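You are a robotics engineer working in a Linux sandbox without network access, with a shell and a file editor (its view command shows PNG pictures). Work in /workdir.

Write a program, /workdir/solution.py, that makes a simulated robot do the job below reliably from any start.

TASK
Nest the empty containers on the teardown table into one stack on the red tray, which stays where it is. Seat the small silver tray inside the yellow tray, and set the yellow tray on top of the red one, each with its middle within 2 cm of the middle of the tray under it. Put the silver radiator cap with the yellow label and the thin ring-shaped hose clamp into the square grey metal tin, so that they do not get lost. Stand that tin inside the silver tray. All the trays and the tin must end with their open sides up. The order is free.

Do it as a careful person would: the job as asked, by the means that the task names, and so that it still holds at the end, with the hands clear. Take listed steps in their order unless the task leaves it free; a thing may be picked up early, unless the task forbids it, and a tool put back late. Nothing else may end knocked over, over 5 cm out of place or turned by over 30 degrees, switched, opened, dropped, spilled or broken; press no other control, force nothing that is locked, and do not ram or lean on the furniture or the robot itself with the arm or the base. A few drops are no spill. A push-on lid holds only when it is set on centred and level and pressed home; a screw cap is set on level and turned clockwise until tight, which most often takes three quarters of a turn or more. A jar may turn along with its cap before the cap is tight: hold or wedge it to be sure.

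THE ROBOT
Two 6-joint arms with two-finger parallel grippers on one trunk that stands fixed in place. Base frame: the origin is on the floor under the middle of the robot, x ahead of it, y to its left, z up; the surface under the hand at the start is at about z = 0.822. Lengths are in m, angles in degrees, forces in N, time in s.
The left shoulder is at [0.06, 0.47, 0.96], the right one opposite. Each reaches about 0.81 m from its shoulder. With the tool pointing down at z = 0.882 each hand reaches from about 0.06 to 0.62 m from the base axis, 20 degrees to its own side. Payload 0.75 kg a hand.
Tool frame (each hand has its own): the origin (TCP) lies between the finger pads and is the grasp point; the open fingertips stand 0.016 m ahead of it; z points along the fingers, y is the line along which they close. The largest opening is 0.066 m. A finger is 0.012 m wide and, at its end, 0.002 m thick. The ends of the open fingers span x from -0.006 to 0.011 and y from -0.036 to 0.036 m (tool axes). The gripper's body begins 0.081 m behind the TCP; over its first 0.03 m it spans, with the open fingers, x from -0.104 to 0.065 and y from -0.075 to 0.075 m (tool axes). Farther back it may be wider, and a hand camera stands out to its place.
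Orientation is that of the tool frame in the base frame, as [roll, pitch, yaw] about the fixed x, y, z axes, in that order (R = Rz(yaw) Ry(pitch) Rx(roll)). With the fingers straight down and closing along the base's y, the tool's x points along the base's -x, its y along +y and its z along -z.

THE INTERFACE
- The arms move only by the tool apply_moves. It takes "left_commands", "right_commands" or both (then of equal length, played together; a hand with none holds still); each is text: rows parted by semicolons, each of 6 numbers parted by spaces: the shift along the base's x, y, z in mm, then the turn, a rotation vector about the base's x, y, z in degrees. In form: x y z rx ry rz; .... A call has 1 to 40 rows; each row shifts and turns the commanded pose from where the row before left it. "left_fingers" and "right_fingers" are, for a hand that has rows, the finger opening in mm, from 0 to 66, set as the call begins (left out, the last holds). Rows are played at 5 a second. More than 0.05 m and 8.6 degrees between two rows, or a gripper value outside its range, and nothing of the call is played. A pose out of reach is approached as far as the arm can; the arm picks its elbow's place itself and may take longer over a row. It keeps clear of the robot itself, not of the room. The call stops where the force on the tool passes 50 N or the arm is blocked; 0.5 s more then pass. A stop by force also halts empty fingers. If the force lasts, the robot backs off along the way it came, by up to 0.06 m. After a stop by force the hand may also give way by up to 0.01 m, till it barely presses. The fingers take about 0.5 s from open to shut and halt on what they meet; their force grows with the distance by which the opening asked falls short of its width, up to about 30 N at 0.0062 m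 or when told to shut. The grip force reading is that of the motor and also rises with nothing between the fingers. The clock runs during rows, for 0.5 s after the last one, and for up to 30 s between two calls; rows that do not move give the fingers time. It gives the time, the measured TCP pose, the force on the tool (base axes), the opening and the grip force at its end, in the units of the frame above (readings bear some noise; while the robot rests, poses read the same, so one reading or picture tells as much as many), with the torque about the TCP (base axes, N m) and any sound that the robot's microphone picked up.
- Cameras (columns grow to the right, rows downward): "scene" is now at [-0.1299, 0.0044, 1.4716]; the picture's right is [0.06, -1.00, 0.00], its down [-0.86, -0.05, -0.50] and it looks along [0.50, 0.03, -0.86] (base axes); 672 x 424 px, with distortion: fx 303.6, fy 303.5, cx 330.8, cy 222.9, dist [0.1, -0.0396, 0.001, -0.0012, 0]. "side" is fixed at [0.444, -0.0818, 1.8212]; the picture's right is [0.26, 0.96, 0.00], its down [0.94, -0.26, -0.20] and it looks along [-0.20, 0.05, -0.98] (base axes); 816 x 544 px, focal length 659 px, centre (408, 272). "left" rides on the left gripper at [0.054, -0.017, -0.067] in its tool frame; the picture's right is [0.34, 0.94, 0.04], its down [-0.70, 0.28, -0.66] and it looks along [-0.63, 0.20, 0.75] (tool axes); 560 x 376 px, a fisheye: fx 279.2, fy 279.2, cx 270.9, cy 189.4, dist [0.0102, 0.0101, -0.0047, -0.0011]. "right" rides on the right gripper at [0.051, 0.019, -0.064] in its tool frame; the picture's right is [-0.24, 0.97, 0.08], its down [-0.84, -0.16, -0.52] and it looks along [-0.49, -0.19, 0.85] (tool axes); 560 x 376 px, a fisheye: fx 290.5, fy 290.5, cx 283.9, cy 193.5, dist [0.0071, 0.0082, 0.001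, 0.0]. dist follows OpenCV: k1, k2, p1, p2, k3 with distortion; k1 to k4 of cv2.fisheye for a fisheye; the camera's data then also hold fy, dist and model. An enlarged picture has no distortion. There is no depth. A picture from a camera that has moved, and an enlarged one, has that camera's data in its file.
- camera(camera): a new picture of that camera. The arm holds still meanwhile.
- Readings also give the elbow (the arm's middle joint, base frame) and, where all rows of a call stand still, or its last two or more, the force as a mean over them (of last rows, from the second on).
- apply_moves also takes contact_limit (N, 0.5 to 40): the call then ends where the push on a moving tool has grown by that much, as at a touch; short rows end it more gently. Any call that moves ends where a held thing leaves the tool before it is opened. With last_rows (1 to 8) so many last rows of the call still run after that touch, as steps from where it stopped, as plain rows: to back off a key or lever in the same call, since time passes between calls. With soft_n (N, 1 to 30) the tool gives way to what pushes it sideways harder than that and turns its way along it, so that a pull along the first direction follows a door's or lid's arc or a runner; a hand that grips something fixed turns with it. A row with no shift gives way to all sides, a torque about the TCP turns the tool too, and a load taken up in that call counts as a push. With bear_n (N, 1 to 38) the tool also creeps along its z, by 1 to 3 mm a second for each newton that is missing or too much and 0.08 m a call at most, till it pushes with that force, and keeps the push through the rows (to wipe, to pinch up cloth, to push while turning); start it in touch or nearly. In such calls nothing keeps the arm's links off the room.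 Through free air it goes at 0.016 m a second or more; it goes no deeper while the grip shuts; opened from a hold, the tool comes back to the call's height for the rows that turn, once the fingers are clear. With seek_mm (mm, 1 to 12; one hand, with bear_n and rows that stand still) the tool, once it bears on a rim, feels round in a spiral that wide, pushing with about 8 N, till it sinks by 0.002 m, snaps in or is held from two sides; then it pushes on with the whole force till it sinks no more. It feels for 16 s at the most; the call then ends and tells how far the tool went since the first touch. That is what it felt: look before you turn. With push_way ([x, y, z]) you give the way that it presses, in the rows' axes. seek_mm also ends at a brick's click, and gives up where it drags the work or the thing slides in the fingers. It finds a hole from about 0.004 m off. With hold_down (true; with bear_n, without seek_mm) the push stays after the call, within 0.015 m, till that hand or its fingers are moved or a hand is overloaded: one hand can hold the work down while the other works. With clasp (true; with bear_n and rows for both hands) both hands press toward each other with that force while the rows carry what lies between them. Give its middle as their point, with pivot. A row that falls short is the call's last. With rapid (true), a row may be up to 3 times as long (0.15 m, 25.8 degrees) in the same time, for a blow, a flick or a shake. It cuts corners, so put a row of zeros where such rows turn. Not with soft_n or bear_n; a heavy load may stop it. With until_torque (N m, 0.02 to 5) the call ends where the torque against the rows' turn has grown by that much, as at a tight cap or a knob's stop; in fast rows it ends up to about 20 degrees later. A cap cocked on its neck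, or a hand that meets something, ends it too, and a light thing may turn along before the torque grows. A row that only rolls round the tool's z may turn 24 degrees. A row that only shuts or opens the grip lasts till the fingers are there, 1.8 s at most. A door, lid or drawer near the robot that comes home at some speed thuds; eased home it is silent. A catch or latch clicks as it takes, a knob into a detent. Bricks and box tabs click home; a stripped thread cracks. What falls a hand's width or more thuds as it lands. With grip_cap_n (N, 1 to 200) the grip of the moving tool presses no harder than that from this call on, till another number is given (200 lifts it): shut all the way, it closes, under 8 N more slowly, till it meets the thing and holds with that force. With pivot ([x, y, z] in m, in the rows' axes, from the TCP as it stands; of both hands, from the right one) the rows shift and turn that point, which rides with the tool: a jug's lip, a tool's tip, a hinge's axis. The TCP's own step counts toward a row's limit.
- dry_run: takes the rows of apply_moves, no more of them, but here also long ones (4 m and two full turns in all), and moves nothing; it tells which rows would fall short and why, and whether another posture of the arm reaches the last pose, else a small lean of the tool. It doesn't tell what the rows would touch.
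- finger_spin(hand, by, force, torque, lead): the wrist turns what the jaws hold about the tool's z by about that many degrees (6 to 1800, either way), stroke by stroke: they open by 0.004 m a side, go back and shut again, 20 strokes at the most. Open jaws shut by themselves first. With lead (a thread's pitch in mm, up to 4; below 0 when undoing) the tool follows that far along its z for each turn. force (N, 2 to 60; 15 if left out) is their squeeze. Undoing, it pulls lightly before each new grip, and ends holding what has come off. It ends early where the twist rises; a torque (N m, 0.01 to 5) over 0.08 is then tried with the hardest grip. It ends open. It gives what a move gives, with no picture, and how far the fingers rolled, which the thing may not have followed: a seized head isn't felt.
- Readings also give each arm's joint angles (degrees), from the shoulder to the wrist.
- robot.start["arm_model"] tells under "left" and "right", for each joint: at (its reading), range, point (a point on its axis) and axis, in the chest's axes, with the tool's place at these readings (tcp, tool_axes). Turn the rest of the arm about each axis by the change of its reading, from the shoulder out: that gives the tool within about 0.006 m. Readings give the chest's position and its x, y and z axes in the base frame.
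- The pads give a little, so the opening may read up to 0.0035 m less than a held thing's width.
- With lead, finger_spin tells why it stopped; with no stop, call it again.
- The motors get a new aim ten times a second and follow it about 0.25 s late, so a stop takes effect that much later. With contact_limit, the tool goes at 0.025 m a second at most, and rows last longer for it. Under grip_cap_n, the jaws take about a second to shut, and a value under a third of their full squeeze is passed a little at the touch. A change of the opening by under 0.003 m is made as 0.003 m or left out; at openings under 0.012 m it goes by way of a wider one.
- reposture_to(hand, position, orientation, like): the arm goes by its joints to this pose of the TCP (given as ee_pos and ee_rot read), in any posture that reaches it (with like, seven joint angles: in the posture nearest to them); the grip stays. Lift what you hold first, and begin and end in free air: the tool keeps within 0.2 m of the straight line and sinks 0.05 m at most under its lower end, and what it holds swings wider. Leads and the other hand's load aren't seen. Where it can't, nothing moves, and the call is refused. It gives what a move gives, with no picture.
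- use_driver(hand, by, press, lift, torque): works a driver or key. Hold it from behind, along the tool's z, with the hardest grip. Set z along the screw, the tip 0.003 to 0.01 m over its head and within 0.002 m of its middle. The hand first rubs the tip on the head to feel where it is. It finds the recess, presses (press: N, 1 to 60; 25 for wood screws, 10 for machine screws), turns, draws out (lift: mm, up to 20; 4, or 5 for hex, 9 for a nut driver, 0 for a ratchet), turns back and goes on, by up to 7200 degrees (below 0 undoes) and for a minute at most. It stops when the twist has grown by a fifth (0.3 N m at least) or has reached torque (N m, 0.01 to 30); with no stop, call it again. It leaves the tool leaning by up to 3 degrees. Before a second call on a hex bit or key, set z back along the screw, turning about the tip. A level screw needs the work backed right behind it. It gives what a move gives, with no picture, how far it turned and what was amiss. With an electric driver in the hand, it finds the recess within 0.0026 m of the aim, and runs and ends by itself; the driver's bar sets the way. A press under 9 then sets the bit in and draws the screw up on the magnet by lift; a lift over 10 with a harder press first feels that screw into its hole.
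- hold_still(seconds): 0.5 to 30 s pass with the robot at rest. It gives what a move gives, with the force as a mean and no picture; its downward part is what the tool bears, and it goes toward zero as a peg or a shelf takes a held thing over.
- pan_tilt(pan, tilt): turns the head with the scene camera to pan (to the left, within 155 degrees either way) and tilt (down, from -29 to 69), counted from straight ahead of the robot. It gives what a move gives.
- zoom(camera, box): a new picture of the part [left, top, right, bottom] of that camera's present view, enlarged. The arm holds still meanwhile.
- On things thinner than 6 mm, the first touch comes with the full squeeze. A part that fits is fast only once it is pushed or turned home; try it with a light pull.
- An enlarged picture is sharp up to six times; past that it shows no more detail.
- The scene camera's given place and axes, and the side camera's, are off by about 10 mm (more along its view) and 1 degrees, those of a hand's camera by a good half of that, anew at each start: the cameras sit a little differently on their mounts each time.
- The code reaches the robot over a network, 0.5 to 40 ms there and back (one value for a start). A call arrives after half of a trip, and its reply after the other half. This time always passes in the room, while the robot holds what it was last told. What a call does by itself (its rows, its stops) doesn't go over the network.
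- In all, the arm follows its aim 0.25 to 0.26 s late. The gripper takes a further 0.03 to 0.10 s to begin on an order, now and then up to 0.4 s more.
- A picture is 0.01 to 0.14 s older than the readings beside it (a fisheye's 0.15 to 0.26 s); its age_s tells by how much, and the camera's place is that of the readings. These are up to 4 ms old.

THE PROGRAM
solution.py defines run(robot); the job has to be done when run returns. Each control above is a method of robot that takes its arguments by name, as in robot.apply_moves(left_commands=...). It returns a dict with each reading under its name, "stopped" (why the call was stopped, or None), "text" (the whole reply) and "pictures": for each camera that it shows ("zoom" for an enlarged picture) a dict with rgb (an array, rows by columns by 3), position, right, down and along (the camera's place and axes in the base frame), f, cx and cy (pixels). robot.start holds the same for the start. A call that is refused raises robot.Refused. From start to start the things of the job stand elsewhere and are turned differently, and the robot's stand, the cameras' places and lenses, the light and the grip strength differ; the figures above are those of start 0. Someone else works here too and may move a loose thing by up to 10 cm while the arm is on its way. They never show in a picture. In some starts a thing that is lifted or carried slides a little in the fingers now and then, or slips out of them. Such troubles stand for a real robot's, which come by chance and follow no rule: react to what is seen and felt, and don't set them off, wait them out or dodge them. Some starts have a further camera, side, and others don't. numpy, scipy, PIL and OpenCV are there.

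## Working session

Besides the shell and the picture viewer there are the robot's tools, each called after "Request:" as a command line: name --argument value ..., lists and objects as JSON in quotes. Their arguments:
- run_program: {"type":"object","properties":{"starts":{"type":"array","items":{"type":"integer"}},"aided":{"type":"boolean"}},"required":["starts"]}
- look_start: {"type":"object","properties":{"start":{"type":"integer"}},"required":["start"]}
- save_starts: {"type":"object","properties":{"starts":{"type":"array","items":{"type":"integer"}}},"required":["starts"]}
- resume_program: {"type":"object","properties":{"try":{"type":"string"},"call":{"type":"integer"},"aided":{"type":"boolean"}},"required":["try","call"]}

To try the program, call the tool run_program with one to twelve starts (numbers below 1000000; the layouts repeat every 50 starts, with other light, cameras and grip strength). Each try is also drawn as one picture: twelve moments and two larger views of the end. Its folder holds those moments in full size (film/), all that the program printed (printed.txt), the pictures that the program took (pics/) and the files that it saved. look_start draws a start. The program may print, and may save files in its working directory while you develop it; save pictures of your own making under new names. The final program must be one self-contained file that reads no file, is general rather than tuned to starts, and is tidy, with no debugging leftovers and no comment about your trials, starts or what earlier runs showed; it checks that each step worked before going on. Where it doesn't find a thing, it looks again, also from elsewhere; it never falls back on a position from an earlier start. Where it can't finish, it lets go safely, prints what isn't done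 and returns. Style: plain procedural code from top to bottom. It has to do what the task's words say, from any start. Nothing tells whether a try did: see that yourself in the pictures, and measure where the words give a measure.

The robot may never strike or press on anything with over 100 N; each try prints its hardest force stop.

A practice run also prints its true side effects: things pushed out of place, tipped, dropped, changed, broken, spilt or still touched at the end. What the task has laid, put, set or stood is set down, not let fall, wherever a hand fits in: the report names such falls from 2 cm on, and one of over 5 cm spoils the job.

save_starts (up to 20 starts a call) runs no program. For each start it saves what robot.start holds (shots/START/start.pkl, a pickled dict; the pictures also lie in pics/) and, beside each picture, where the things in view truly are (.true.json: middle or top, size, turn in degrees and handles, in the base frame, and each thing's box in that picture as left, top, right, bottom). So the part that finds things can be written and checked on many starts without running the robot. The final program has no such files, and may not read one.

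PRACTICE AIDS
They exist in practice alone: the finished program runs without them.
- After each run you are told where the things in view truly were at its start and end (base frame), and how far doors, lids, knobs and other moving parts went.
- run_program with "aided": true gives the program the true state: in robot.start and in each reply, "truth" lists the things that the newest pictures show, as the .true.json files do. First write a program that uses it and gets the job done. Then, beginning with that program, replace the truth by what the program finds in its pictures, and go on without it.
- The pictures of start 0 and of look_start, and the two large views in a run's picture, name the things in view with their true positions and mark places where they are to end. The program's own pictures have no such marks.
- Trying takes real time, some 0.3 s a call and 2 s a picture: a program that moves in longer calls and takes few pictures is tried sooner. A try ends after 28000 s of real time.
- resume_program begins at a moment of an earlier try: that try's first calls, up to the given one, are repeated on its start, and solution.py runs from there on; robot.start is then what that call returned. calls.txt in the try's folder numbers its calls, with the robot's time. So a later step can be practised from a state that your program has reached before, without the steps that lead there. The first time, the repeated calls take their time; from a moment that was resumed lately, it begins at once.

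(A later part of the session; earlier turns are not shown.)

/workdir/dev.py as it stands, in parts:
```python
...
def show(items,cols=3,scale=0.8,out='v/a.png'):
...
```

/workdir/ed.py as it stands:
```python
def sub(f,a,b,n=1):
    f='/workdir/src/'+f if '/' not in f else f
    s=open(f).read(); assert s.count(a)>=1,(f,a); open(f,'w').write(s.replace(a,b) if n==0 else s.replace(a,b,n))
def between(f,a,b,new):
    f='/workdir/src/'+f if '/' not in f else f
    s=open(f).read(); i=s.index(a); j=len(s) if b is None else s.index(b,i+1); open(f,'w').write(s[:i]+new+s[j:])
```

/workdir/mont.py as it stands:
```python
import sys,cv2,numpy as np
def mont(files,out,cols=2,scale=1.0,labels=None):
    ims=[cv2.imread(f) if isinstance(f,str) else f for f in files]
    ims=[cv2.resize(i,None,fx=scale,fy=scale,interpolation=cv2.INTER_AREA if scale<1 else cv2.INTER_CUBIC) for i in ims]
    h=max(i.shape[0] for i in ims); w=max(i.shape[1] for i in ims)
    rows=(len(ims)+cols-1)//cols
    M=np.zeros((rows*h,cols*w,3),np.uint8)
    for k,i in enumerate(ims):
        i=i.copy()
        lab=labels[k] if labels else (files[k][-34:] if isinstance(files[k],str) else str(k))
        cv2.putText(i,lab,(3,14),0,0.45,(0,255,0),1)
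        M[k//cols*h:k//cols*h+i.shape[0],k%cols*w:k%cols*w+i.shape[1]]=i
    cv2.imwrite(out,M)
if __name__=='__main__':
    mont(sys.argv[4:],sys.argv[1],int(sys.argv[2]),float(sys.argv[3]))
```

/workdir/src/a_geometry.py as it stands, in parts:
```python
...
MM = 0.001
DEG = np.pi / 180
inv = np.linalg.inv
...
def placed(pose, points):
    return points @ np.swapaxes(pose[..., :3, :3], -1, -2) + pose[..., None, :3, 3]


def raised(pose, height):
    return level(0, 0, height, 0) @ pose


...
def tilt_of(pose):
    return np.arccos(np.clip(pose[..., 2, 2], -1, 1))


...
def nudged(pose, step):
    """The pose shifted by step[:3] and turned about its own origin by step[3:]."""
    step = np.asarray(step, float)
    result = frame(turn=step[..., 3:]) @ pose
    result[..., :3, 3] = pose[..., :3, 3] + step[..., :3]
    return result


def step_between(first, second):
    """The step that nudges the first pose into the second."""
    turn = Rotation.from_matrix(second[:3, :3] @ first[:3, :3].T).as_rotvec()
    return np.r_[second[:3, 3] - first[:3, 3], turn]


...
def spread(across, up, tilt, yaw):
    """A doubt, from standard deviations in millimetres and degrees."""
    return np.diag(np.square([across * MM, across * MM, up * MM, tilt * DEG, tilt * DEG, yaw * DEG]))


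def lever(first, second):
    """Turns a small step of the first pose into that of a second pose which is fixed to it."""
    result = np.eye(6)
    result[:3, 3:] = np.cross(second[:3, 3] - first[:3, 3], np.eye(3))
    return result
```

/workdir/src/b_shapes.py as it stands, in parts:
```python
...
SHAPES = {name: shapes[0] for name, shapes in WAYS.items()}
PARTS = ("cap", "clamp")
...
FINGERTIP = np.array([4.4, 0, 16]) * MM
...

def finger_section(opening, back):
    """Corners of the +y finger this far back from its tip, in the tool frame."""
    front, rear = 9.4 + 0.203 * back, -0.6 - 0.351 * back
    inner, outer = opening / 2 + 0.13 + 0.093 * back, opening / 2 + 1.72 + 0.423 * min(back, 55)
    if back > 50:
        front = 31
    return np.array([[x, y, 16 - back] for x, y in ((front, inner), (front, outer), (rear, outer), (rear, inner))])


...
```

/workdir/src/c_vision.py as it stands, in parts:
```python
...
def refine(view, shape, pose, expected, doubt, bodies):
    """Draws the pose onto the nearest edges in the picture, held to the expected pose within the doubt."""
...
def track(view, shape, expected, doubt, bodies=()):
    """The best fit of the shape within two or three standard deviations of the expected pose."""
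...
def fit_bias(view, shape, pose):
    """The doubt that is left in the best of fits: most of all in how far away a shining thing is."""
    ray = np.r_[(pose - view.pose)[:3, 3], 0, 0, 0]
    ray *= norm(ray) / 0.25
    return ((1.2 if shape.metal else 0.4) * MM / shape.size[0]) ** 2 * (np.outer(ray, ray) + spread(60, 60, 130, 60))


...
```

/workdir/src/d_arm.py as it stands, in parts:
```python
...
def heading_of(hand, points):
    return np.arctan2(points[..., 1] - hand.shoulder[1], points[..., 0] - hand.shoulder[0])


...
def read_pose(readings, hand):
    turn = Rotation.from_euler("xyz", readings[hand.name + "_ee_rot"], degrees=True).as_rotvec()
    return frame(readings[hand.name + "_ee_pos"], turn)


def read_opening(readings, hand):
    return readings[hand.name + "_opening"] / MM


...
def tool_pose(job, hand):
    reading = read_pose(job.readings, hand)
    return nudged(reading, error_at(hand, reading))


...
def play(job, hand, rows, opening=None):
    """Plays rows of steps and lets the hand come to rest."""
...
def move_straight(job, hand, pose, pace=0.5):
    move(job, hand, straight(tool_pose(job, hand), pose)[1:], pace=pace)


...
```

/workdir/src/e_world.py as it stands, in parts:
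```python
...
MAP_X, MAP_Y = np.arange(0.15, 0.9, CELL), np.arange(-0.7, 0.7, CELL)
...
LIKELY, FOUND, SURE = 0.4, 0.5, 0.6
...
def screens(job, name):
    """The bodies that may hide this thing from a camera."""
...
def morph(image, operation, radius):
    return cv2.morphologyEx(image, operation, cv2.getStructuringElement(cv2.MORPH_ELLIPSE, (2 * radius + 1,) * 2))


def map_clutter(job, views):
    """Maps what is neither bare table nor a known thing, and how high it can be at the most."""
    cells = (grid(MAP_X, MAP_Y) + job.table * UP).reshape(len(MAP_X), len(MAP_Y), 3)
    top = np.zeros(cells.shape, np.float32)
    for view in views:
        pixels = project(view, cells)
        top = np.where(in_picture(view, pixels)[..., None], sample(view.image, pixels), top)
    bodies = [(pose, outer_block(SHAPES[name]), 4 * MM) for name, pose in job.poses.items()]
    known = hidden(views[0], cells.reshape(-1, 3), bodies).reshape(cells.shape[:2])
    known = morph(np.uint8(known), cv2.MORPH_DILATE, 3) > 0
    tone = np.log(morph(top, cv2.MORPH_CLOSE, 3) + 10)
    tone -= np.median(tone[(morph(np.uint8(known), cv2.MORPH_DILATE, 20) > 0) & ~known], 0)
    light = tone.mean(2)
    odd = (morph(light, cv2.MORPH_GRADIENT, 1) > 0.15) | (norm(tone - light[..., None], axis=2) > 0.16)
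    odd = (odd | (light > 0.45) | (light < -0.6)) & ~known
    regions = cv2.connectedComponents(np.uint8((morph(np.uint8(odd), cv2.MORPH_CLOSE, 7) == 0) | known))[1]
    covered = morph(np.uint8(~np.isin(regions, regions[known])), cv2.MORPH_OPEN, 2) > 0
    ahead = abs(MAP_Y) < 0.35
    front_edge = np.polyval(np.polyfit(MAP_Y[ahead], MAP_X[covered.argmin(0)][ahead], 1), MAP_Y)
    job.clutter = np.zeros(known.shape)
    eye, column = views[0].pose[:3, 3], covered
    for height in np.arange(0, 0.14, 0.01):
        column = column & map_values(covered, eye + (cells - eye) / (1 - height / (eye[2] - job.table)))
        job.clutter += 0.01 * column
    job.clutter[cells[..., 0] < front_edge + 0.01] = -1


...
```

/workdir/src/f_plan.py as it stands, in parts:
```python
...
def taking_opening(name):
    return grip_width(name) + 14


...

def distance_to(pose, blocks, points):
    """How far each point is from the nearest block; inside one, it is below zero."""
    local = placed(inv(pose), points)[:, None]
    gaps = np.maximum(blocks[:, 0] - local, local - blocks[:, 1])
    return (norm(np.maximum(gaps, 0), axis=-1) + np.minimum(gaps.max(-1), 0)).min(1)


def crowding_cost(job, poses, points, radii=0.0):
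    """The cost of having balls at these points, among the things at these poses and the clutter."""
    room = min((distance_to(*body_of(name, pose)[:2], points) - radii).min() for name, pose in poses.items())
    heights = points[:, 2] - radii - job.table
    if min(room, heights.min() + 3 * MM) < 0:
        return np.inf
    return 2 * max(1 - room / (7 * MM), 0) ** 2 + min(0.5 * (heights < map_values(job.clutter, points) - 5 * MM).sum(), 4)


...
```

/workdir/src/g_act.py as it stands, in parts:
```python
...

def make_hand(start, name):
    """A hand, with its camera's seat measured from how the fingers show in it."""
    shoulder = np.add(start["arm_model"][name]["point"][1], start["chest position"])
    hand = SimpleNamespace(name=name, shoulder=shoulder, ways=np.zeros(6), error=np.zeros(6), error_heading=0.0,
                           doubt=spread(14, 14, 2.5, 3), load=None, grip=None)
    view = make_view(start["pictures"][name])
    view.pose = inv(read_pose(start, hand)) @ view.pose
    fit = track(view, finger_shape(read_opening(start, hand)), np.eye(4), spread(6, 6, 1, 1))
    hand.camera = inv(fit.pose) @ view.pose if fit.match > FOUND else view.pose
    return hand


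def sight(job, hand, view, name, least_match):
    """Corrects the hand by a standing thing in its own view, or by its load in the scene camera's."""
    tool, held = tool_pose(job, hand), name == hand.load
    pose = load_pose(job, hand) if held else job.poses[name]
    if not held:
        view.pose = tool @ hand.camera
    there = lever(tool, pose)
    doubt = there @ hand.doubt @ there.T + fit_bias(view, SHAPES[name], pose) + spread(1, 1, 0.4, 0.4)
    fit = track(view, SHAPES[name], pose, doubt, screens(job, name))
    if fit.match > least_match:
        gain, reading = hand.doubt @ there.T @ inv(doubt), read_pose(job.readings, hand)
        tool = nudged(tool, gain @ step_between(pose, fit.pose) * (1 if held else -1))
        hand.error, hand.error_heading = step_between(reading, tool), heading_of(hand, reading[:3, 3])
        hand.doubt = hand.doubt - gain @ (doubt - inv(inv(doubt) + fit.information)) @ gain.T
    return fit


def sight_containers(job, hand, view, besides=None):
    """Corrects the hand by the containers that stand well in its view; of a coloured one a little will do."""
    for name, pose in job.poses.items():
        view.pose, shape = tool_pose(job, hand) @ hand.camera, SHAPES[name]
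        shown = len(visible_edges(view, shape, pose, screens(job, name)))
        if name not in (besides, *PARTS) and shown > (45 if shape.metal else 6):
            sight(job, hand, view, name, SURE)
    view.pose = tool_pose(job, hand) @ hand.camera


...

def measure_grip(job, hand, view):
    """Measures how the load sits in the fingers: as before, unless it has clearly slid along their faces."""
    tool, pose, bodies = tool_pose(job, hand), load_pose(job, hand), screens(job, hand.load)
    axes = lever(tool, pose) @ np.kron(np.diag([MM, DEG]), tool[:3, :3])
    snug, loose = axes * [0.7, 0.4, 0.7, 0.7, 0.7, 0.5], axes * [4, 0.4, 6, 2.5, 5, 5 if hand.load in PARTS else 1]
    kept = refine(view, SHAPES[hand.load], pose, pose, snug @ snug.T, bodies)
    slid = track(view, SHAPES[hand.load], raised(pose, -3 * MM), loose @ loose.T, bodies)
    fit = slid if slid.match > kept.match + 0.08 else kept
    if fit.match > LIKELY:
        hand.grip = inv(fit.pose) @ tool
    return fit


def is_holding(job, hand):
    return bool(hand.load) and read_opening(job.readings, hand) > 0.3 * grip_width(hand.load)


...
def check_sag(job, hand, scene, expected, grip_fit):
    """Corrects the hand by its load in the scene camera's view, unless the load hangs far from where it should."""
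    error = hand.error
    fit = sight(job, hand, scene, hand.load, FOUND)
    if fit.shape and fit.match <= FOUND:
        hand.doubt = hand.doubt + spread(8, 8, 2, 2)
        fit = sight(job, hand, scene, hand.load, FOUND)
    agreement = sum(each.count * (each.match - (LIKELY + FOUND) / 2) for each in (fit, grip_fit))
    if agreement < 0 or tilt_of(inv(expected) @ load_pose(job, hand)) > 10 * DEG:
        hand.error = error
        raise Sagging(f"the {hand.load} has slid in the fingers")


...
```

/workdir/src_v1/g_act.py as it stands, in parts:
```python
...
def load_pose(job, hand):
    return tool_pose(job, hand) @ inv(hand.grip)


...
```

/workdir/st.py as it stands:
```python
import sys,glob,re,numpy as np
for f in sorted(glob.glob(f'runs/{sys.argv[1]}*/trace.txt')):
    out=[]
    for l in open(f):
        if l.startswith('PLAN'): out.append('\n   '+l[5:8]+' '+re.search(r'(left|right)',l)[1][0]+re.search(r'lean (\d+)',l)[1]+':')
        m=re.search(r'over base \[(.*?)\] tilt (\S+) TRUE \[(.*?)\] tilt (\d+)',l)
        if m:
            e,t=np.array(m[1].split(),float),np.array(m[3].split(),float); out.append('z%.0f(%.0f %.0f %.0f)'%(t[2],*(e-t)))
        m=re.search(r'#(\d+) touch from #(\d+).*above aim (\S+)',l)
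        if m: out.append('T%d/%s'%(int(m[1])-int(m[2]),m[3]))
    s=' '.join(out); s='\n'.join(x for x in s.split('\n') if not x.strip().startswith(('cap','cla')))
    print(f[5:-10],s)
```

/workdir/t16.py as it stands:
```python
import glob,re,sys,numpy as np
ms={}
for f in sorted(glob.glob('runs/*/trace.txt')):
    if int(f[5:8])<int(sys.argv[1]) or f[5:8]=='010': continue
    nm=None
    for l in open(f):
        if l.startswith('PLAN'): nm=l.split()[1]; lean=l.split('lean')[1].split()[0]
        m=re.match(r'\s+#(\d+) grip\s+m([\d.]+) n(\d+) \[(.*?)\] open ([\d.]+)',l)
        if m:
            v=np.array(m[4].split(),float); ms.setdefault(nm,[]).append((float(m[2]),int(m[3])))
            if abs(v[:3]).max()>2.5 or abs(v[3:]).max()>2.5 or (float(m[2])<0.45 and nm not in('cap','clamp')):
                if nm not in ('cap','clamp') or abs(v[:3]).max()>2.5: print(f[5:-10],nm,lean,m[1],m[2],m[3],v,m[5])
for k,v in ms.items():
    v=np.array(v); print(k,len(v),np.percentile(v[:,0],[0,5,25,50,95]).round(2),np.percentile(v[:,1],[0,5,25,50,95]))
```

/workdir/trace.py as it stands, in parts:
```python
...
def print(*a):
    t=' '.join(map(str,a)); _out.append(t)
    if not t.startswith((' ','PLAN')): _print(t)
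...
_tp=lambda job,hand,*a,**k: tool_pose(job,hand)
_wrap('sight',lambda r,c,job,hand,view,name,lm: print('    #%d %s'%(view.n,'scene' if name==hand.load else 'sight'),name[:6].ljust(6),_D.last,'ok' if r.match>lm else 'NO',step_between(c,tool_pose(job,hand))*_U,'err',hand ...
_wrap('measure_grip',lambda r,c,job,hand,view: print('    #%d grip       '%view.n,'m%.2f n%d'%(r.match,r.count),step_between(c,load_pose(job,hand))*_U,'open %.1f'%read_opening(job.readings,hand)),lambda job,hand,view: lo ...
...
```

```bash
cd /workdir && grep -B16 -A24 "does not go down" runs/012_start17/trace.txt | sed 's/ err .*//; s/  */ /g' | cut -c1-130 | grep -v "sight red tr m0.00"; grep PLAN runs/012_start17/trace.txt | cut -c1-100; python3 st.py 012 | tail -32; python3 t16.py 12
```

```text
 #96 scene yellow m0.89 n67 ok [-1.7 0.3 2.2 -0.7 0.9 -0.1]
 #97 move left [ 0.8 -1.9 -56.8] miss [ 2.3 -2.1 9.4 -0.8 -1.3 -0.3] strain 0.50
 #98 grip m0.58 n15 [-0.6 -2.1 6.9 -3.9 -1.9 -0.7] open 3.5
 #99 scene yellow m0.88 n66 ok [-0.6 0.7 0.5 0.4 -0.0 0.6]
 #100 move left [-1.6 1.6 -9.4] miss [-1.6 -1.8 -0.4 -0.2 -0.1 -0.3] strain 0.49
 #101 grip m0.25 n12 [0.0 0.0 0.0 0.0 0.0 0.0] open 4.3
 #102 scene yellow m0.48 n65 NO [0.0 0.0 0.0 0.0 0.0 0.0]
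 #102 scene yellow m0.87 n65 ok [-2.2 0.0 1.0 -0.9 -9.9 0.1]
 #103 move left [ 3.9 1.7 -0.6] miss [ 2.0 -1.5 8.8 -1.2 -0.5 -0.4] strain 0.49
 #104 grip m0.21 n9 [0.0 0.0 0.0 0.0 0.0 0.0] open 5.0
 #105 scene yellow m0.88 n64 ok [ 0.1 -0.1 1.9 -1.6 -2.1 0.3]
 #106 move left [ -2.1 1.7 -22.7] miss [ 1.3 -2.6 12.3 -0.8 -0.5 -0.3] strain 0.49
 #108 touch from #106 moved [-0.1 0.0 0.0 0.0 -0.0 -0.1] above aim 13.8
 #109 grip m0.00 n18 [0.0 0.0 0.0 0.0 0.0 0.0] open 5.4
 #110 scene yellow m0.48 n65 NO [0.0 0.0 0.0 0.0 0.0 0.0]
 #110 scene yellow m0.87 n64 ok [-1.0 0.2 1.1 0.7 -9.7 -0.6]
the yellow tray does not go down to its place
 #111 move left [ 0.0 0.0 54.7] miss [ -5.8 5.6 -23.4 2.2 2.4 1.6] strain 0.49
 #112 fit red tray m0.86 w0 [ 483.2 -155.0 836.6] yaw 126.4 tilt 0.5 from guess [ 0.0 0.1 -0.0 0.0 0.0 -0.0]
PLAN yellow tray left -> None lean 8 cost 9.6 carry 73-73 grip [-98.2 -0.6 27.8] goal [491.7 104.5 836.5] yaw -75 0s
 #113 grip m0.71 n8 [ 6.6 3.5 -16.5 4.0 -7.8 -0.1] open 3.4
 #114 scene yellow m0.37 n63 NO [0.0 0.0 0.0 0.0 0.0 0.0]
 #114 scene yellow m0.82 n61 ok [ 1.0 -2.7 11.2 4.4 9.5 -0.8]
 #115 move left [ 4.4 2.4 31.8] miss [ 2.5 1.5 -2.8 0.5 0.1 0.9] strain 0.48
 #116 grip m0.65 n8 [-0.1 0.1 -0.3 0.2 -0.0 -0.1] open 3.4
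 #117 scene yellow m0.89 n72 ok [ 1.4 0.9 2.7 0.9 -0.0 1.1]
 #118 move left [-3.3 -3.9 0.2] miss [-0.1 0.0 -0.1 -0.1 -0.3 0.1] strain 0.50
 #119 grip m0.58 n9 [-0.1 0.0 -0.2 0.1 -0.0 -0.1] open 3.4
 #120 scene yellow m0.89 n73 ok [ 0.0 0.1 0.4 0.1 -0.0 0.5]
 #121 move left [ 0.7 -1.6 -0.3] miss [-1.2 0.8 -1.0 0.2 0.1 0.1] strain 0.51
 #122 grip m0.57 n9 [-0.2 0.0 -0.1 0.0 0.1 -0.1] open 3.4
 #123 scene yellow m0.89 n73 ok [ 0.1 0.1 0.4 0.1 -0.0 0.1]
 #124 move left [ 1.1 -0.9 -60.4] miss [-1.0 -0.2 2.4 0.0 0.0 -0.1] strain 0.56
 #125 grip m0.64 n9 [-0.1 0.0 -0.1 0.1 -0.0 -0.1] open 3.4
 #126 scene yellow m0.88 n71 ok [ 0.2 -0.6 0.4 -0.0 0.1 0.3]
 #127 move left [ 0.8 0.7 -14.8] miss [-0.3 1.1 -0.4 -0.3 0.1 -0.3] strain 0.57
 #130 touch from #127 moved [ 0.7 -0.4 -0.1 -0.5 0.1 0.2] above aim 0.7
 #131 grip m0.64 n9 [-0.0 0.0 -0.1 0.0 -0.0 -0.0] open 3.4
 #132 scene yellow m0.86 n71 ok [-0.1 -0.3 0.0 -0.0 -0.0 0.2]
 #134 move left [ 0.0 0.0 137.0] miss [ 6.0 -3.3 6.1 -0.4 -0.3 -0.2] strain 0.69
 #136 move left [-191.6 321.7 82.5] miss [ 0.5 -0.1 11.2 0.9 1.9 -0.8] strain 0.00
PLAN cap right -> tin lean 0 cost 0.0 carry 32-102 grip [ 4.4  0.0 30.0] goal [ 518.4 -356.1  881.5]
PLAN clamp right -> tin lean 0 cost 0.6 carry 73-102 grip [ 4.4  0.0 19.0] goal [ 514.1 -357.0  881.
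PLAN yellow tray left -> None lean 7 cost 7.7 carry 60-73 grip [-98.1  -2.4  27.4] goal [491.7 104.5
PLAN yellow tray left -> None lean 8 cost 9.6 carry 73-73 grip [-98.2  -0.6  27.8] goal [491.7 104.5
PLAN yellow tray right -> red tray lean 28 cost 3.9 carry 73-102 grip [98.1 -3.6 27.2] goal [ 483.0 
PLAN silver tray right -> yellow tray lean 7 cost 0.1 carry 32-114 grip [-63.0  -2.4  26.4] goal [ 4
PLAN tin right -> silver tray lean 0 cost 0.0 carry 114-114 grip [-37.9   4.4  62.0] goal [ 482.3 -1
012_start16 
   yel l28: z96(1 0 0) z52(2 -0 -0) T2/0.6 z41(2 0 -1) 
   sil l7: T2/5.3 
   sil r21: z74(1 1 -1) z58(2 1 -1) z52(0 0 -1) z54(1 1 -2) T2/1.1 z6(2 0 -2) 
   tin r14: z64(-0 -1 2) z40(0 -0 4) z33(0 -1 4) T2/3.6 z4(-2 0 4)
012_start17 
   yel l7: T2/13.8 
   yel l8: T3/0.7 
   yel r28: z101(-2 2 2) z53(-1 1 1) T3/0.1 z40(-1 0 1) 
   sil r7: z75(1 0 -1) z54(1 1 -1) T3/-0.8 z4(3 -0 -2) 
   tin r0: z66(0 1 0) z42(0 1 0) T2/1.1 z5(1 1 1)
012_start20 
   yel l21: 
   yel l21: z98(0 1 1) z53(1 1 0) T3/0.8 z40(1 1 0) 
   sil l28: z72(0 1 -1) z56(0 1 -0) z50(-0 1 -0) T2/0.3 z4(0 1 1) 
   tin r21: z67(1 2 -1) z44(1 2 0) z37(2 1 0) T3/0.8 z4(1 1 -0)
012_start21 
   yel l28: z98(-0 1 2) z54(-1 0 2) T3/0.2 z40(-0 0 2) 
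   sil l28: z79(-2 1 0) z53(-1 -0 2) T3/-1.1 z4(0 0 -0) 
   tin r14: z65(1 1 0) z41(2 1 1) T3/0.4 z4(2 0 0)
012_start22 
   yel l35: z64(-4 2 4) z52(-3 1 4) z46(-3 1 3) T2/3.5 z41(-4 1 2) 
   sil r14: z74(1 2 -1) z55(0 2 0) T2/1.0 z5(0 1 -1) 
   tin r7: z64(-0 1 2) z40(2 1 3) z37(1 0 2) T2/8.8 z6(-3 3 6)
012_start7 
   yel l35: z95(-3 0 2) z54(-1 -0 0) T2/2.3 z42(-1 -1 0) 
   sil r28: z74(0 2 -2) z58(0 0 -2) z52(1 -0 -3) T3/-1.8 z5(1 0 -3) 
   tin r28: z64(1 -0 -1) z41(2 1 0) T3/0.9 z5(1 -0 -1)
012_start16 yellow 28 101 0.64 22 [-0.   0.1 -3.7  0.3  0.9  0.1] 3.4
012_start16 silver 21 186 0.71 40 [  0.3  -0.7 -15.4  -0.9  -1.8  -0. ] 3.6
012_start16 tin 14 250 0.74 32 [-2.5 -0.1  4.6  1.3  2.2  0.8] 3.4
012_start17 yellow 7 98 0.58 15 [-0.6 -2.1  6.9 -3.9 -1.9 -0.7] 3.5
012_start17 yellow 7 101 0.25 12 [0. 0. 0. 0. 0. 0.] 4.3
012_start17 yellow 7 104 0.21 9 [0. 0. 0. 0. 0. 0.] 5.0
012_start17 yellow 7 109 0.00 18 [0. 0. 0. 0. 0. 0.] 5.4
012_start17 yellow 8 113 0.71 8 [  6.6   3.5 -16.5   4.   -7.8  -0.1] 3.4
012_start20 yellow 21 98 0.72 40 [ -0.4   0.4 -12.6   0.3   0.6   0.4] 3.6
012_start20 yellow 21 113 0.70 43 [-0.1  0.  -5.   0.  -0.   0.2] 3.6
012_start21 silver 28 154 0.71 26 [ 3.2  0.6 -2.1  0.7 -0.7 -0.2] 3.6
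012_start7 yellow 35 114 0.53 23 [-0.1 -0.4 -9.7 -0.8  2.2 -0.5] 3.5
012_start7 yellow 35 117 0.74 21 [ 1.9  0.5 -1.8  0.8 -3.3  0. ] 3.5
012_start7 tin 28 215 0.61 51 [-0.2 -0.8 -3.2 -0.9  0.5 -0.8] 3.2
012_start7 tin 28 230 0.61 51 [-0.6 -0.2 -3.4 -0.1  0.8 -0. ] 3.2
cap 22 [0.47 0.6  0.61 0.64 0.7 ] [70.  71.  71.  72.5 77. ]
clamp 24 [0.35 0.37 0.48 0.53 0.65] [65. 65. 65. 67. 69.]
yellow 84 [0.   0.55 0.62 0.69 0.85] [ 8.  9. 11. 16. 43.]
silver 75 [0.5  0.53 0.56 0.62 0.78] [21. 21. 26. 40. 90.]
tin 57 [0.5  0.55 0.58 0.61 0.69] [32. 32. 45. 49. 70.]
```

```bash
cd /workdir && python3 -c "
from dev import *
show([('012_start17',[6,96,99,102,110,132])],3,0.8)"; head -12 runs/012_start17/calls.txt | cut -c1-80
```

```text
1 5.8 s apply_moves
2 11.3 s apply_moves
3 18.8 s apply_moves
4 20.0 s pan_tilt
5 20.0 s camera
6 20.1 s zoom
7 20.1 s zoom
8 20.1 s zoom
9 31.6 s zoom
10 44.3 s zoom
11 57.9 s zoom
12 62.8 s zoom
```

View /workdir/v/a.png

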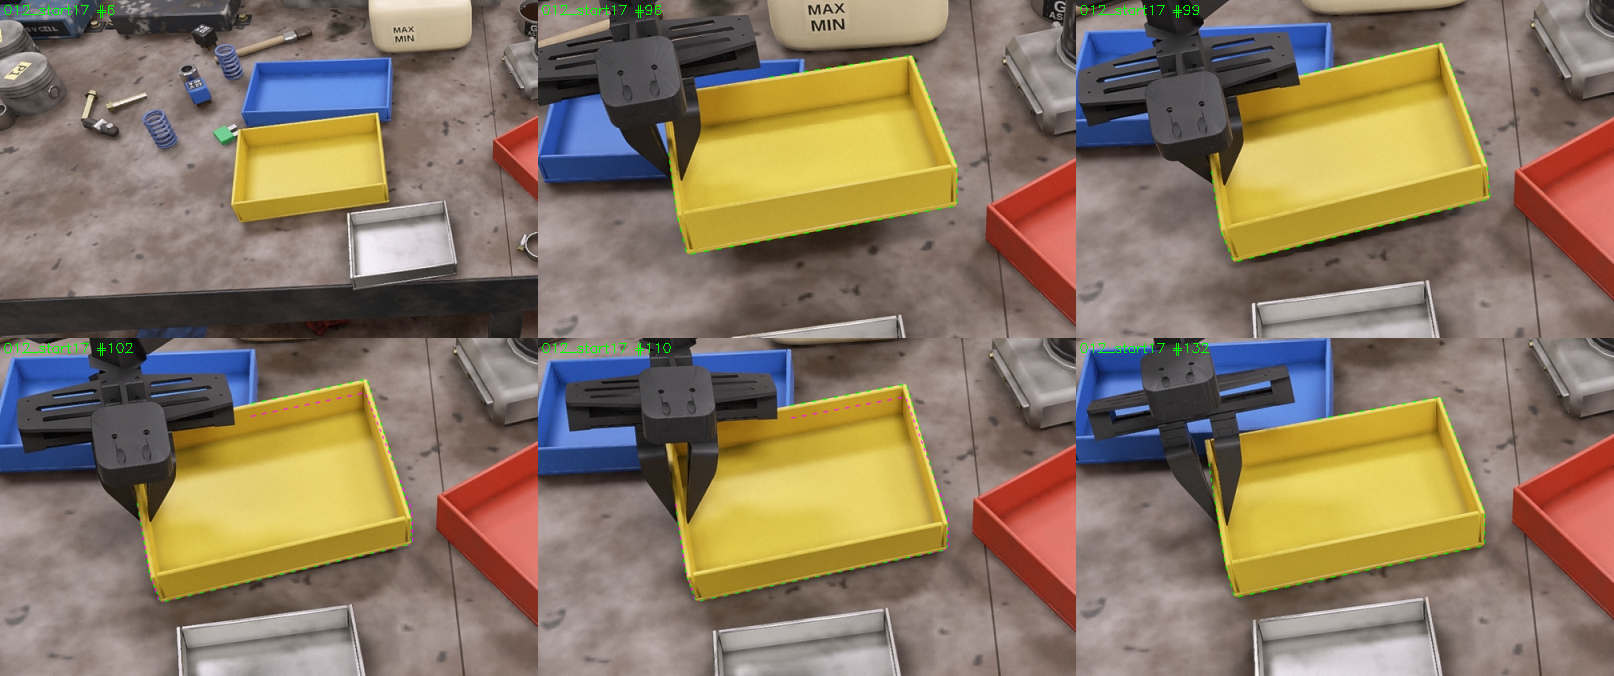

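```bash
cd /workdir && python3 - <<'E'
from ed import *
sub('e_world.py','''    ahead = abs(MAP_Y) < 0.35
    front_edge = np.polyval(np.polyfit(MAP_Y[ahead], MAP_X[covered.argmin(0)][ahead], 1), MAP_Y)
''','''    ahead = abs(MAP_Y) < 0.35
    front_edge = np.polyval(np.polyfit(MAP_Y[ahead], MAP_X[covered.argmin(0)][ahead], 1), MAP_Y)
    gaps = np.min([distance_to(pose, blocks, cells.reshape(-1, 3)) for pose, blocks, _ in bodies], 0)
    beside_clutter = morph(np.uint8(covered & (cells[..., 0] > front_edge + 0.03)), cv2.MORPH_DILATE, 20) > 0
    covered |= known & beside_clutter & (gaps.reshape(known.shape) > 0.015)
''')
s=open('src/f_plan.py').read(); i=s.index('def distance_to'); j=s.index('def crowding_cost'); blk=s[i:j]
open('src/f_plan.py','w').write(s[:i]+s[j:])
sub('b_shapes.py','def finger_section',blk+'def finger_section')
between('g_act.py','def sight(','def sight_containers','''def sight(job, hand, view, name, least_match, slide=np.zeros((6, 6))):
    """Corrects the hand by a standing thing in its own view, or by its load, which may slide, in the scene camera's."""
    tool, held = tool_pose(job, hand), name == hand.load
    pose = load_pose(job, hand) if held else job.poses[name]
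    if not held:
        view.pose = tool @ hand.camera
    there = lever(tool, pose)
    doubt = there @ hand.doubt @ there.T + slide + fit_bias(view, SHAPES[name], pose) + spread(1, 1, 0.4, 0.4)
    fit = track(view, SHAPES[name], pose, doubt, screens(job, name))
    if fit.match > least_match:
        surprise, gain = step_between(pose, fit.pose), hand.doubt @ there.T @ inv(doubt)
        if held:
            hand.grip = inv(nudged(pose, slide @ inv(doubt) @ surprise)) @ tool
        reading, tool = read_pose(job.readings, hand), nudged(tool, gain @ (surprise if held else -surprise))
        hand.error, hand.error_heading = step_between(reading, tool), heading_of(hand, reading[:3, 3])
        hand.doubt = hand.doubt - gain @ (doubt - inv(inv(doubt) + fit.information)) @ gain.T
    return fit


''')
between('g_act.py','def measure_grip','def is_holding','''def slide_doubt(job, hand, deviations):
    """A doubt of the load's pose, from standard deviations in millimetres and degrees along the tool's axes."""
    tool = tool_pose(job, hand)
    axes = lever(tool, load_pose(job, hand)) @ np.kron(np.diag([MM, DEG]), tool[:3, :3]) * deviations
    return axes @ axes.T


def measure_grip(job, hand, view):
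    """Measures how the load sits in the fingers: as before, unless it has clearly slid along their faces."""
    shape, pose, bodies = SHAPES[hand.load], load_pose(job, hand), screens(job, hand.load)
    kept = refine(view, shape, pose, pose, slide_doubt(job, hand, SNUG), bodies)
    slid = track(view, shape, raised(pose, -3 * MM), slide_doubt(job, hand, SWIVELLING if hand.load in PARTS else LOOSE), bodies)
    fit = slid if slid.match > kept.match + 0.08 else kept
    if fit.match > LIKELY:
        hand.grip = inv(fit.pose) @ tool_pose(job, hand)
    return fit


''')
sub('g_act.py','def make_hand','''SNUG, LOOSE, SWIVELLING = (0.7, 0.4, 0.7, 0.7, 0.7, 0.5), (4, 0.4, 6, 2.5, 5, 1), (4, 0.4, 6, 2.5, 5, 5)


def make_hand''')
sub('g_act.py','''        hand.doubt = hand.doubt + spread(8, 8, 2, 2)
        fit = sight(job, hand, scene, hand.load, FOUND)''','''        hand.doubt = hand.doubt + spread(5, 5, 1, 1.5)
        fit = sight(job, hand, scene, hand.load, FOUND, slide_doubt(job, hand, LOOSE))''')
sub('/workdir/trace.py',"lambda r,c,job,hand,view,name,lm:","lambda r,c,job,hand,view,name,lm,*a:")
E
cat > inj_sag.py <<'E'

# practice test of the recovery: the first grip on each container is made at the very rim
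_lift=lift; _look_at_load=look_at_load; _seen={}; _skip=[0]
def lift(job,hand,height):
    name=hand.load
    if name not in PARTS and name not in _seen:
        _seen[name]=1; rng=np.random.default_rng(int(abs(job.robot.start['left_ee_pos'][0])*1e4)+len(_seen))
        play(job,hand,[],taking_opening(name))
        lean=np.pi-tilt_of(hand.grip); top=load_pose(job,hand)[2,3]+SHAPES[name].size[2]
        for _ in range(2):
            tip=placed(tool_pose(job,hand),FINGERTIP[None])[0,2]-0.005*np.sin(lean)
            move_straight(job,hand,raised(tool_pose(job,hand),top-0.0022-tip))
        play(job,hand,[],0); print('TEST shallow',name,read_opening(job.readings,hand)); _skip[0]=rng.integers(0,5); height+=0.02
    _lift(job,hand,height)
def look_at_load(job,hand,base=None):
    if _skip[0]>0 and not base and is_holding(job,hand): _skip[0]-=1; return
    _skip[0]=0
    _look_at_load(job,hand,base)
E
sh build.sh inj_sag.py
```

```text
1454 solution.py
```

Request:
run_program --starts '[17,23,24,26]' --aided true

```text
start 17: the program ran to its end; ended at 508 s after 250 calls; force stops 0; side effects: none; picture: runs/013_start17/film.png
truly, at the start (base frame, m): bolt tray middle [0.322, 0.087, 0.836], turned -81.0 degrees; sorting tray middle [0.451, 0.22, 0.842], turned -80.0 degrees; parts tray middle [0.484, -0.155, 0.842], turned -54.0 degrees; radiator cap middle [0.339, -0.314, 0.835], turned 38.0 degrees; screw tin middle [0.515, -0.353, 0.857], turned 17.0 degrees; hose clamp middle [0.323, -0.087, 0.828], turned 68.0 degrees; fitted oil filter middle [0.672, -0.143, 0.912], turned -72.0 degrees; oil filter housing middle [0.672, -0.143, 0.845], turned -72.0 degrees
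truly, at the end (base frame, m): bolt tray middle [0.492, -0.157, 0.88], turned -4.0 degrees; sorting tray middle [0.487, -0.156, 0.882], turned -4.0 degrees; parts tray middle [0.484, -0.155, 0.842], turned -54.0 degrees; radiator cap middle [0.486, -0.16, 0.887], turned 47.0 degrees; screw tin middle [0.496, -0.16, 0.905], turned -4.0 degrees; hose clamp middle [0.499, -0.154, 0.903], turned 49.0 degrees; camshaft middle [0.353, -0.765, 0.846], turned -87.0 degrees; wiring harness middle [0.405, -0.799, 0.86], turned -87.0 degrees; valve spring middle [0.517, 0.452, 0.848], turned 144.0 degrees; rocker arm middle [0.54, 0.557, 0.832], turned -112.0 degrees; maxi fuse middle [0.53, 0.363, 0.826], turned -139.0 degrees; timing cover middle [0.557, -0.771, 0.867], turned -124.0 degrees; flange bolt middle [0.599, 0.539, 0.829], turned -53.0 degrees; relay middle [0.604, 0.422, 0.84], turned 121.0 degrees; flange bolt middle [0.587, 0.595, 0.829], turned -172.0 degrees
TEST shallow yellow tray 3.2
TEST shallow silver tray 3.5
stopped in row 4 (right hand): the held thing left the tool; the commanded pose is now the measured one
TEST shallow tin 2.7
Done.
calls 250 pictures 126 cpu 112

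start 23: the program ran to its end; ended at 584 s after 281 calls; force stops 0; side effects: screw tin tipped; screw tin was dropped, not set down; screw tin was let fall 9 cm into its place; picture: runs/013_start23/film.png
truly, at the start (base frame, m): bolt tray middle [0.374, 0.088, 0.825], turned -87.0 degrees; sorting tray middle [0.46, 0.298, 0.831], turned -93.0 degrees; parts tray middle [0.51, -0.019, 0.831], turned -91.0 degrees; radiator cap middle [0.423, -0.211, 0.824], turned -49.0 degrees; screw tin middle [0.585, -0.214, 0.846], turned -86.0 degrees; hose clamp middle [0.358, -0.084, 0.817], turned 91.0 degrees
truly, at the end (base frame, m): bolt tray middle [0.51, -0.022, 0.869], turned -80.0 degrees; sorting tray middle [0.511, -0.021, 0.871], turned -80.0 degrees; parts tray middle [0.51, -0.019, 0.831], turned -91.0 degrees; radiator cap middle [0.566, -0.178, 0.832], turned -3.0 degrees; screw tin middle [0.571, -0.178, 0.851], turned 106.0 degrees; hose clamp middle [0.645, -0.425, 0.817], turned 14.0 degrees; camshaft middle [0.432, -0.732, 0.835], turned -85.0 degrees; valve spring middle [0.553, 0.493, 0.837], turned -159.0 degrees; wiring harness middle [0.485, -0.765, 0.849], turned -85.0 degrees; rocker arm middle [0.57, 0.595, 0.822], turned -110.0 degrees; maxi fuse middle [0.577, 0.435, 0.816], turned -146.0 degrees
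TEST shallow yellow tray 3.3
stopped in row 12 (left hand): the held thing left the tool; the commanded pose is now the measured one
TEST shallow silver tray 3.5
stopped in row 7 (right hand): the held thing left the tool; the commanded pose is now the measured one
TEST shallow tin 3.0
stopped in row 4 (right hand): the held thing left the tool; the commanded pose is now the measured one
the tin is not between the fingers
no plan for tin
Not done: the clamp is not in its place at the tin; the tin is not in its place at the silver tray
calls 281 pictures 154 cpu 204

start 24: the program ran to its end; ended at 270 s after 93 calls; force stops 0; side effects: none; picture: runs/013_start24/film.png
truly, at the start (base frame, m): bolt tray middle [0.29, 0.023, 0.827], turned -100.0 degrees; sorting tray middle [0.438, 0.185, 0.833], turned -92.0 degrees; parts tray middle [0.459, -0.183, 0.833], turned 80.0 degrees; radiator cap middle [0.297, -0.383, 0.826], turned 136.0 degrees; screw tin middle [0.424, -0.369, 0.848], turned -109.0 degrees; hose clamp middle [0.291, -0.206, 0.819], turned -21.0 degrees; coolant tank cap middle [0.662, -0.036, 0.934], turned -138.0 degrees; fitted oil filter middle [0.62, -0.241, 0.903], turned -93.0 degrees; piston tray middle [0.594, 0.186, 0.828], turned -90.0 degrees; coolant tank middle [0.685, -0.016, 0.869], turned -138.0 degrees
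truly, at the end (base frame, m): bolt tray middle [0.29, 0.023, 0.827], turned -100.0 degrees; sorting tray middle [0.438, 0.185, 0.833], turned -92.0 degrees; parts tray middle [0.459, -0.183, 0.833], turned 80.0 degrees; radiator cap middle [0.423, -0.361, 0.83], turned 120.0 degrees; screw tin middle [0.419, -0.365, 0.848], turned -104.0 degrees; hose clamp middle [0.416, -0.359, 0.847], turned 21.0 degrees; camshaft middle [0.284, -0.798, 0.837], turned -90.0 degrees; wiring harness middle [0.334, -0.835, 0.851], turned -90.0 degrees; rocker arm middle [0.538, 0.512, 0.823], turned -115.0 degrees; wiring harness middle [0.533, -0.566, 0.84], turned -120.0 degrees; valve spring middle [0.57, 0.435, 0.839], turned -160.0 degrees; valve lifter middle [0.563, 0.67, 0.826], turned 48.0 degrees; flange bolt middle [0.587, 0.548, 0.819], turned -175.0 degrees; flange bolt middle [0.596, 0.492, 0.819], turned -56.0 degrees; timing cover middle [0.494, -0.808, 0.858], turned -110.0 degrees
no plan for yellow tray
Not done: the yellow tray is not in its place at the red tray; the silver tray is not in its place at the yellow tray; the tin is not in its place at the silver tray
calls 93 pictures 57 cpu 117

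start 26: the program ran to its end; ended at 603 s after 291 calls; force stops 0; side effects: none; picture: runs/013_start26/film.png
truly, at the start (base frame, m): bolt tray middle [0.328, 0.159, 0.831], turned -84.0 degrees; sorting tray middle [0.46, 0.263, 0.837], turned -87.0 degrees; parts tray middle [0.516, 0.033, 0.837], turned 108.0 degrees; radiator cap middle [0.369, -0.133, 0.829], turned 54.0 degrees; screw tin middle [0.458, -0.243, 0.852], turned -41.0 degrees; hose clamp middle [0.391, -0.056, 0.823], turned 98.0 degrees
truly, at the end (base frame, m): bolt tray middle [0.518, 0.034, 0.875], turned -84.0 degrees; sorting tray middle [0.515, 0.034, 0.877], turned -83.0 degrees; parts tray middle [0.516, 0.033, 0.837], turned 108.0 degrees; radiator cap middle [0.533, 0.034, 0.881], turned 119.0 degrees; screw tin middle [0.521, 0.03, 0.9], turned 6.0 degrees; hose clamp middle [0.528, 0.049, 0.898], turned 159.0 degrees; valve spring middle [0.511, 0.55, 0.843], turned -121.0 degrees; camshaft middle [0.426, -0.699, 0.841], turned -83.0 degrees; rocker arm middle [0.517, 0.627, 0.827], turned -130.0 degrees; relay middle [0.57, 0.525, 0.835], turned 180.0 degrees; maxi fuse middle [0.554, 0.468, 0.821], turned -117.0 degrees; wiring harness middle [0.481, -0.73, 0.855], turned -83.0 degrees; flange bolt middle [0.587, 0.619, 0.823], turned -49.0 degrees; flange bolt middle [0.572, 0.674, 0.823], turned -169.0 degrees
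TEST shallow yellow tray 3.2
stopped in row 11 (left hand): the held thing left the tool; the commanded pose is now the measured one
the yellow tray is not where it was
TEST shallow silver tray 3.5999999999999996
stopped in row 15 (left hand): the held thing left the tool; the commanded pose is now the measured one
TEST shallow tin 3.2
the tin has slid in the fingers
Done.
calls 291 pictures 155 cpu 179
```

```bash
cd /workdir && F='s/ err .*//; s/  */ /g; s/ from guess.*//'; grep -A24 "TEST shallow yellow" runs/013_start26/trace.txt | sed "$F" | cut -c1-130; grep -A22 "TEST shallow tin" runs/013_start26/trace.txt | sed "$F" | cut -c1-130;  grep -A60 "TEST shallow tin" runs/013_start23/trace.txt | grep "fit" | grep "m0.[5-9]" | sed "$F" | cut -c1-130; ls runs/013_start23/film
```

```text
TEST shallow yellow tray 3.2
 TEXT 84 stopped in row 11 (left hand): the held thing left the tool; the commanded pose is now the measured one ['stopped in row 
stopped in row 11 (left hand): the held thing left the tool; the commanded pose is now the measured one
 #86 move left [ 0.0 0.0 62.2] miss [ 1.1 0.1 -4.7 0.4 0.5 0.3] strain 0.00
 #87 move left [-171.3 149.8 120.0] miss [ 1.8 -1.0 8.8 -0.9 -0.9 0.1] strain 0.00
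 #88 fit tin m0.73 w0 [ 449.3 -233.8 810.0] yaw 51.0 tilt 0.5
 #89 fit silver tray m0.72 w0 [325.6 170.0 809.8] yaw 96.8 tilt 0.8
 #90 fit yellow tray m0.62 w0 [417.6 263.2 853.9] yaw 96.0 tilt 7.7
 #91 fit red tray m0.87 w0 [512.5 44.3 809.6] yaw 107.6 tilt 1.1
PLAN yellow tray left -> red tray lean 14 cost 0.3 carry 79-79 grip [-0.4 68.0 27.6] goal [513.2 44.5 849.6] yaw 98 0s
 #92 move left [ 77.5 -263.7 -124.1] miss [-2.1 0.8 -7.1 0.3 1.0 -0.1] strain 0.00
 #93 sight red tr m0.80 n24 ok [ 2.4 1.1 -0.3 -0.1 0.5 0.4]
 #93 sight silver m0.70 n52 ok [-2.0 0.7 -0.7 0.1 -0.7 -0.0]
 #93 sight tin m0.50 n92 NO [0.0 0.0 0.0 0.0 0.0 0.0]
 #93 sight yellow m0.32 n33 NO [0.0 0.0 0.0 0.0 0.0 0.0]
the yellow tray is not where it was
 #94 move left [-77.6 262.1 123.4] miss [ 2.0 -1.0 5.6 0.9 -0.3 -0.3] strain 0.00
 #95 fit tin m0.74 w0 [ 449.3 -233.8 810.0] yaw 51.0 tilt 0.5
 #96 fit silver tray m0.72 w0 [325.6 170.0 809.8] yaw 96.8 tilt 0.8
 #97 fit yellow tray m0.88 w2 [456.5 283.3 789.3] yaw 95.0 tilt 13.2
 #98 fit red tray m0.87 w0 [512.5 44.3 809.7] yaw 107.6 tilt 1.1
PLAN yellow tray left -> red tray lean 14 cost 1.2 carry 73-73 grip [98.1 -0.4 27.6] goal [513.2 44.5 849.7] yaw 98 0s
 #99 move left [ 168.5 -147.5 -120.9] miss [-3.3 0.8 -7.3 0.6 0.9 0.0] strain 0.00
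 #100 sight red tr m0.84 n12 ok [ 1.2 0.0 1.0 0.0 -0.1 -0.2]
 #100 sight yellow m0.84 n42 ok [-0.9 -0.2 -0.1 -0.1 0.2 0.3]
TEST shallow tin 3.2
 #229 move right [ 0.0 0.0 27.9] miss [-0.1 0.5 -3.6 -0.2 0.4 0.0] strain 0.16
 #230 move right [ 10.1 32.0 -16.9] miss [ 0.8 1.9 2.2 0.1 -0.3 0.5] strain 0.10
 #231 move right [10.9 31.1 79.1] miss [ 0.1 0.8 -5.5 -0.5 0.5 -0.3] strain 0.00
 #232 move right [11.8 32.5 5.5] miss [-0.4 0.3 0.9 0.6 0.1 0.1] strain 0.00
 #233 move right [12.4 33.3 -0.9] miss [-0.5 0.1 -1.4 0.2 0.0 0.0] strain 0.00
 #234 grip m0.52 n39 [ 1.2 -1.2 -25.1 -0.4 0.8 0.1] open 3.2
 #235 scene tin m0.89 n21 ok [-0.3 -0.1 -0.1 -0.3 0.2 0.1]
 #236 move right [10.5 34.4 26.1] miss [ 1.2 -0.3 -2.7 -0.4 0.5 -0.1] strain 0.00
 #237 grip m0.49 n37 [-1.7 0.7 -0.6 0.3 0.5 0.5] open 3.2
 #238 scene tin m0.86 n22 ok [ 0.5 0.1 0.5 -0.4 -0.0 -0.3]
 #239 move right [11.3 34.2 2.9] miss [ 0.0 1.2 -1.5 0.2 -0.2 0.0] strain 0.00
 #240 grip m0.46 n38 [-0.0 -0.2 -0.1 -0.1 0.0 0.0] open 3.2
 #241 scene tin m0.85 n21 ok [-0.2 0.7 -0.3 -0.0 0.1 0.4]
 #242 move right [12.5 32.7 1.8] miss [ 0.1 0.1 -3.7 0.1 0.3 -0.0] strain 0.17
 #243 sight yellow m0.81 n9 ok [-0.8 2.7 -2.7 0.4 0.5 0.2]
 #243 grip m0.49 n37 [ 0.1 -0.0 -0.2 -0.1 0.1 0.1] open 3.2
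 #244 scene tin m0.83 n21 ok [ 2.6 -1.6 -1.8 0.2 0.1 0.3]
 #245 move right [10.4 33.6 8.3] miss [ 1.0 0.0 -1.3 -0.3 0.3 0.3] strain 0.81
 #246 sight yellow m0.76 n12 ok [-1.0 1.4 -1.8 -0.0 0.1 0.0]
 #246 grip m0.45 n38 [-0.0 -0.1 -0.3 -0.1 0.1 0.0] open 3.2
 #247 scene tin m0.74 n32 ok [ 5.1 -1.9 -3.5 0.0 0.2 -0.2]
 #246 sight silver m0.00 n6 NO [0.0 0.0 0.0 0.0 0.0 0.0]
 #256 fit clamp m0.64 w0 [ 634.7 -447.7 828.1] yaw -9.9 tilt 0.5
 #265 fit cap m0.50 w4 [ 592.0 -133.8 904.7] yaw 117.5 tilt 7.1
 #275 fit tin m0.52 w2 [543.9 12.4 820.9] yaw 89.8 tilt 7.5
 #276 fit tin m0.59 w3 [ 583.4 -197.5 818.8] yaw 21.3 tilt 4.4
 #278 fit tin m0.60 w2 [562.3 -82.5 820.0] yaw 102.6 tilt 3.3
 #279 fit silver tray m0.69 w0 [514.7 -40.3 870.0] yaw 98.0 tilt 0.3
 #280 fit yellow tray m0.76 w0 [513.6 -38.5 868.8] yaw 98.4 tilt 0.5
 #281 fit red tray m0.86 w0 [518.0 -37.3 826.8] yaw 87.4 tilt 2.2
00_0s.png
01_20s.png
02_57s.png
03_83s.png
04_118s.png
05_157s.png
06_192s.png
07_245s.png
08_312s.png
09_386s.png
10_459s.png
11_584s.png
```

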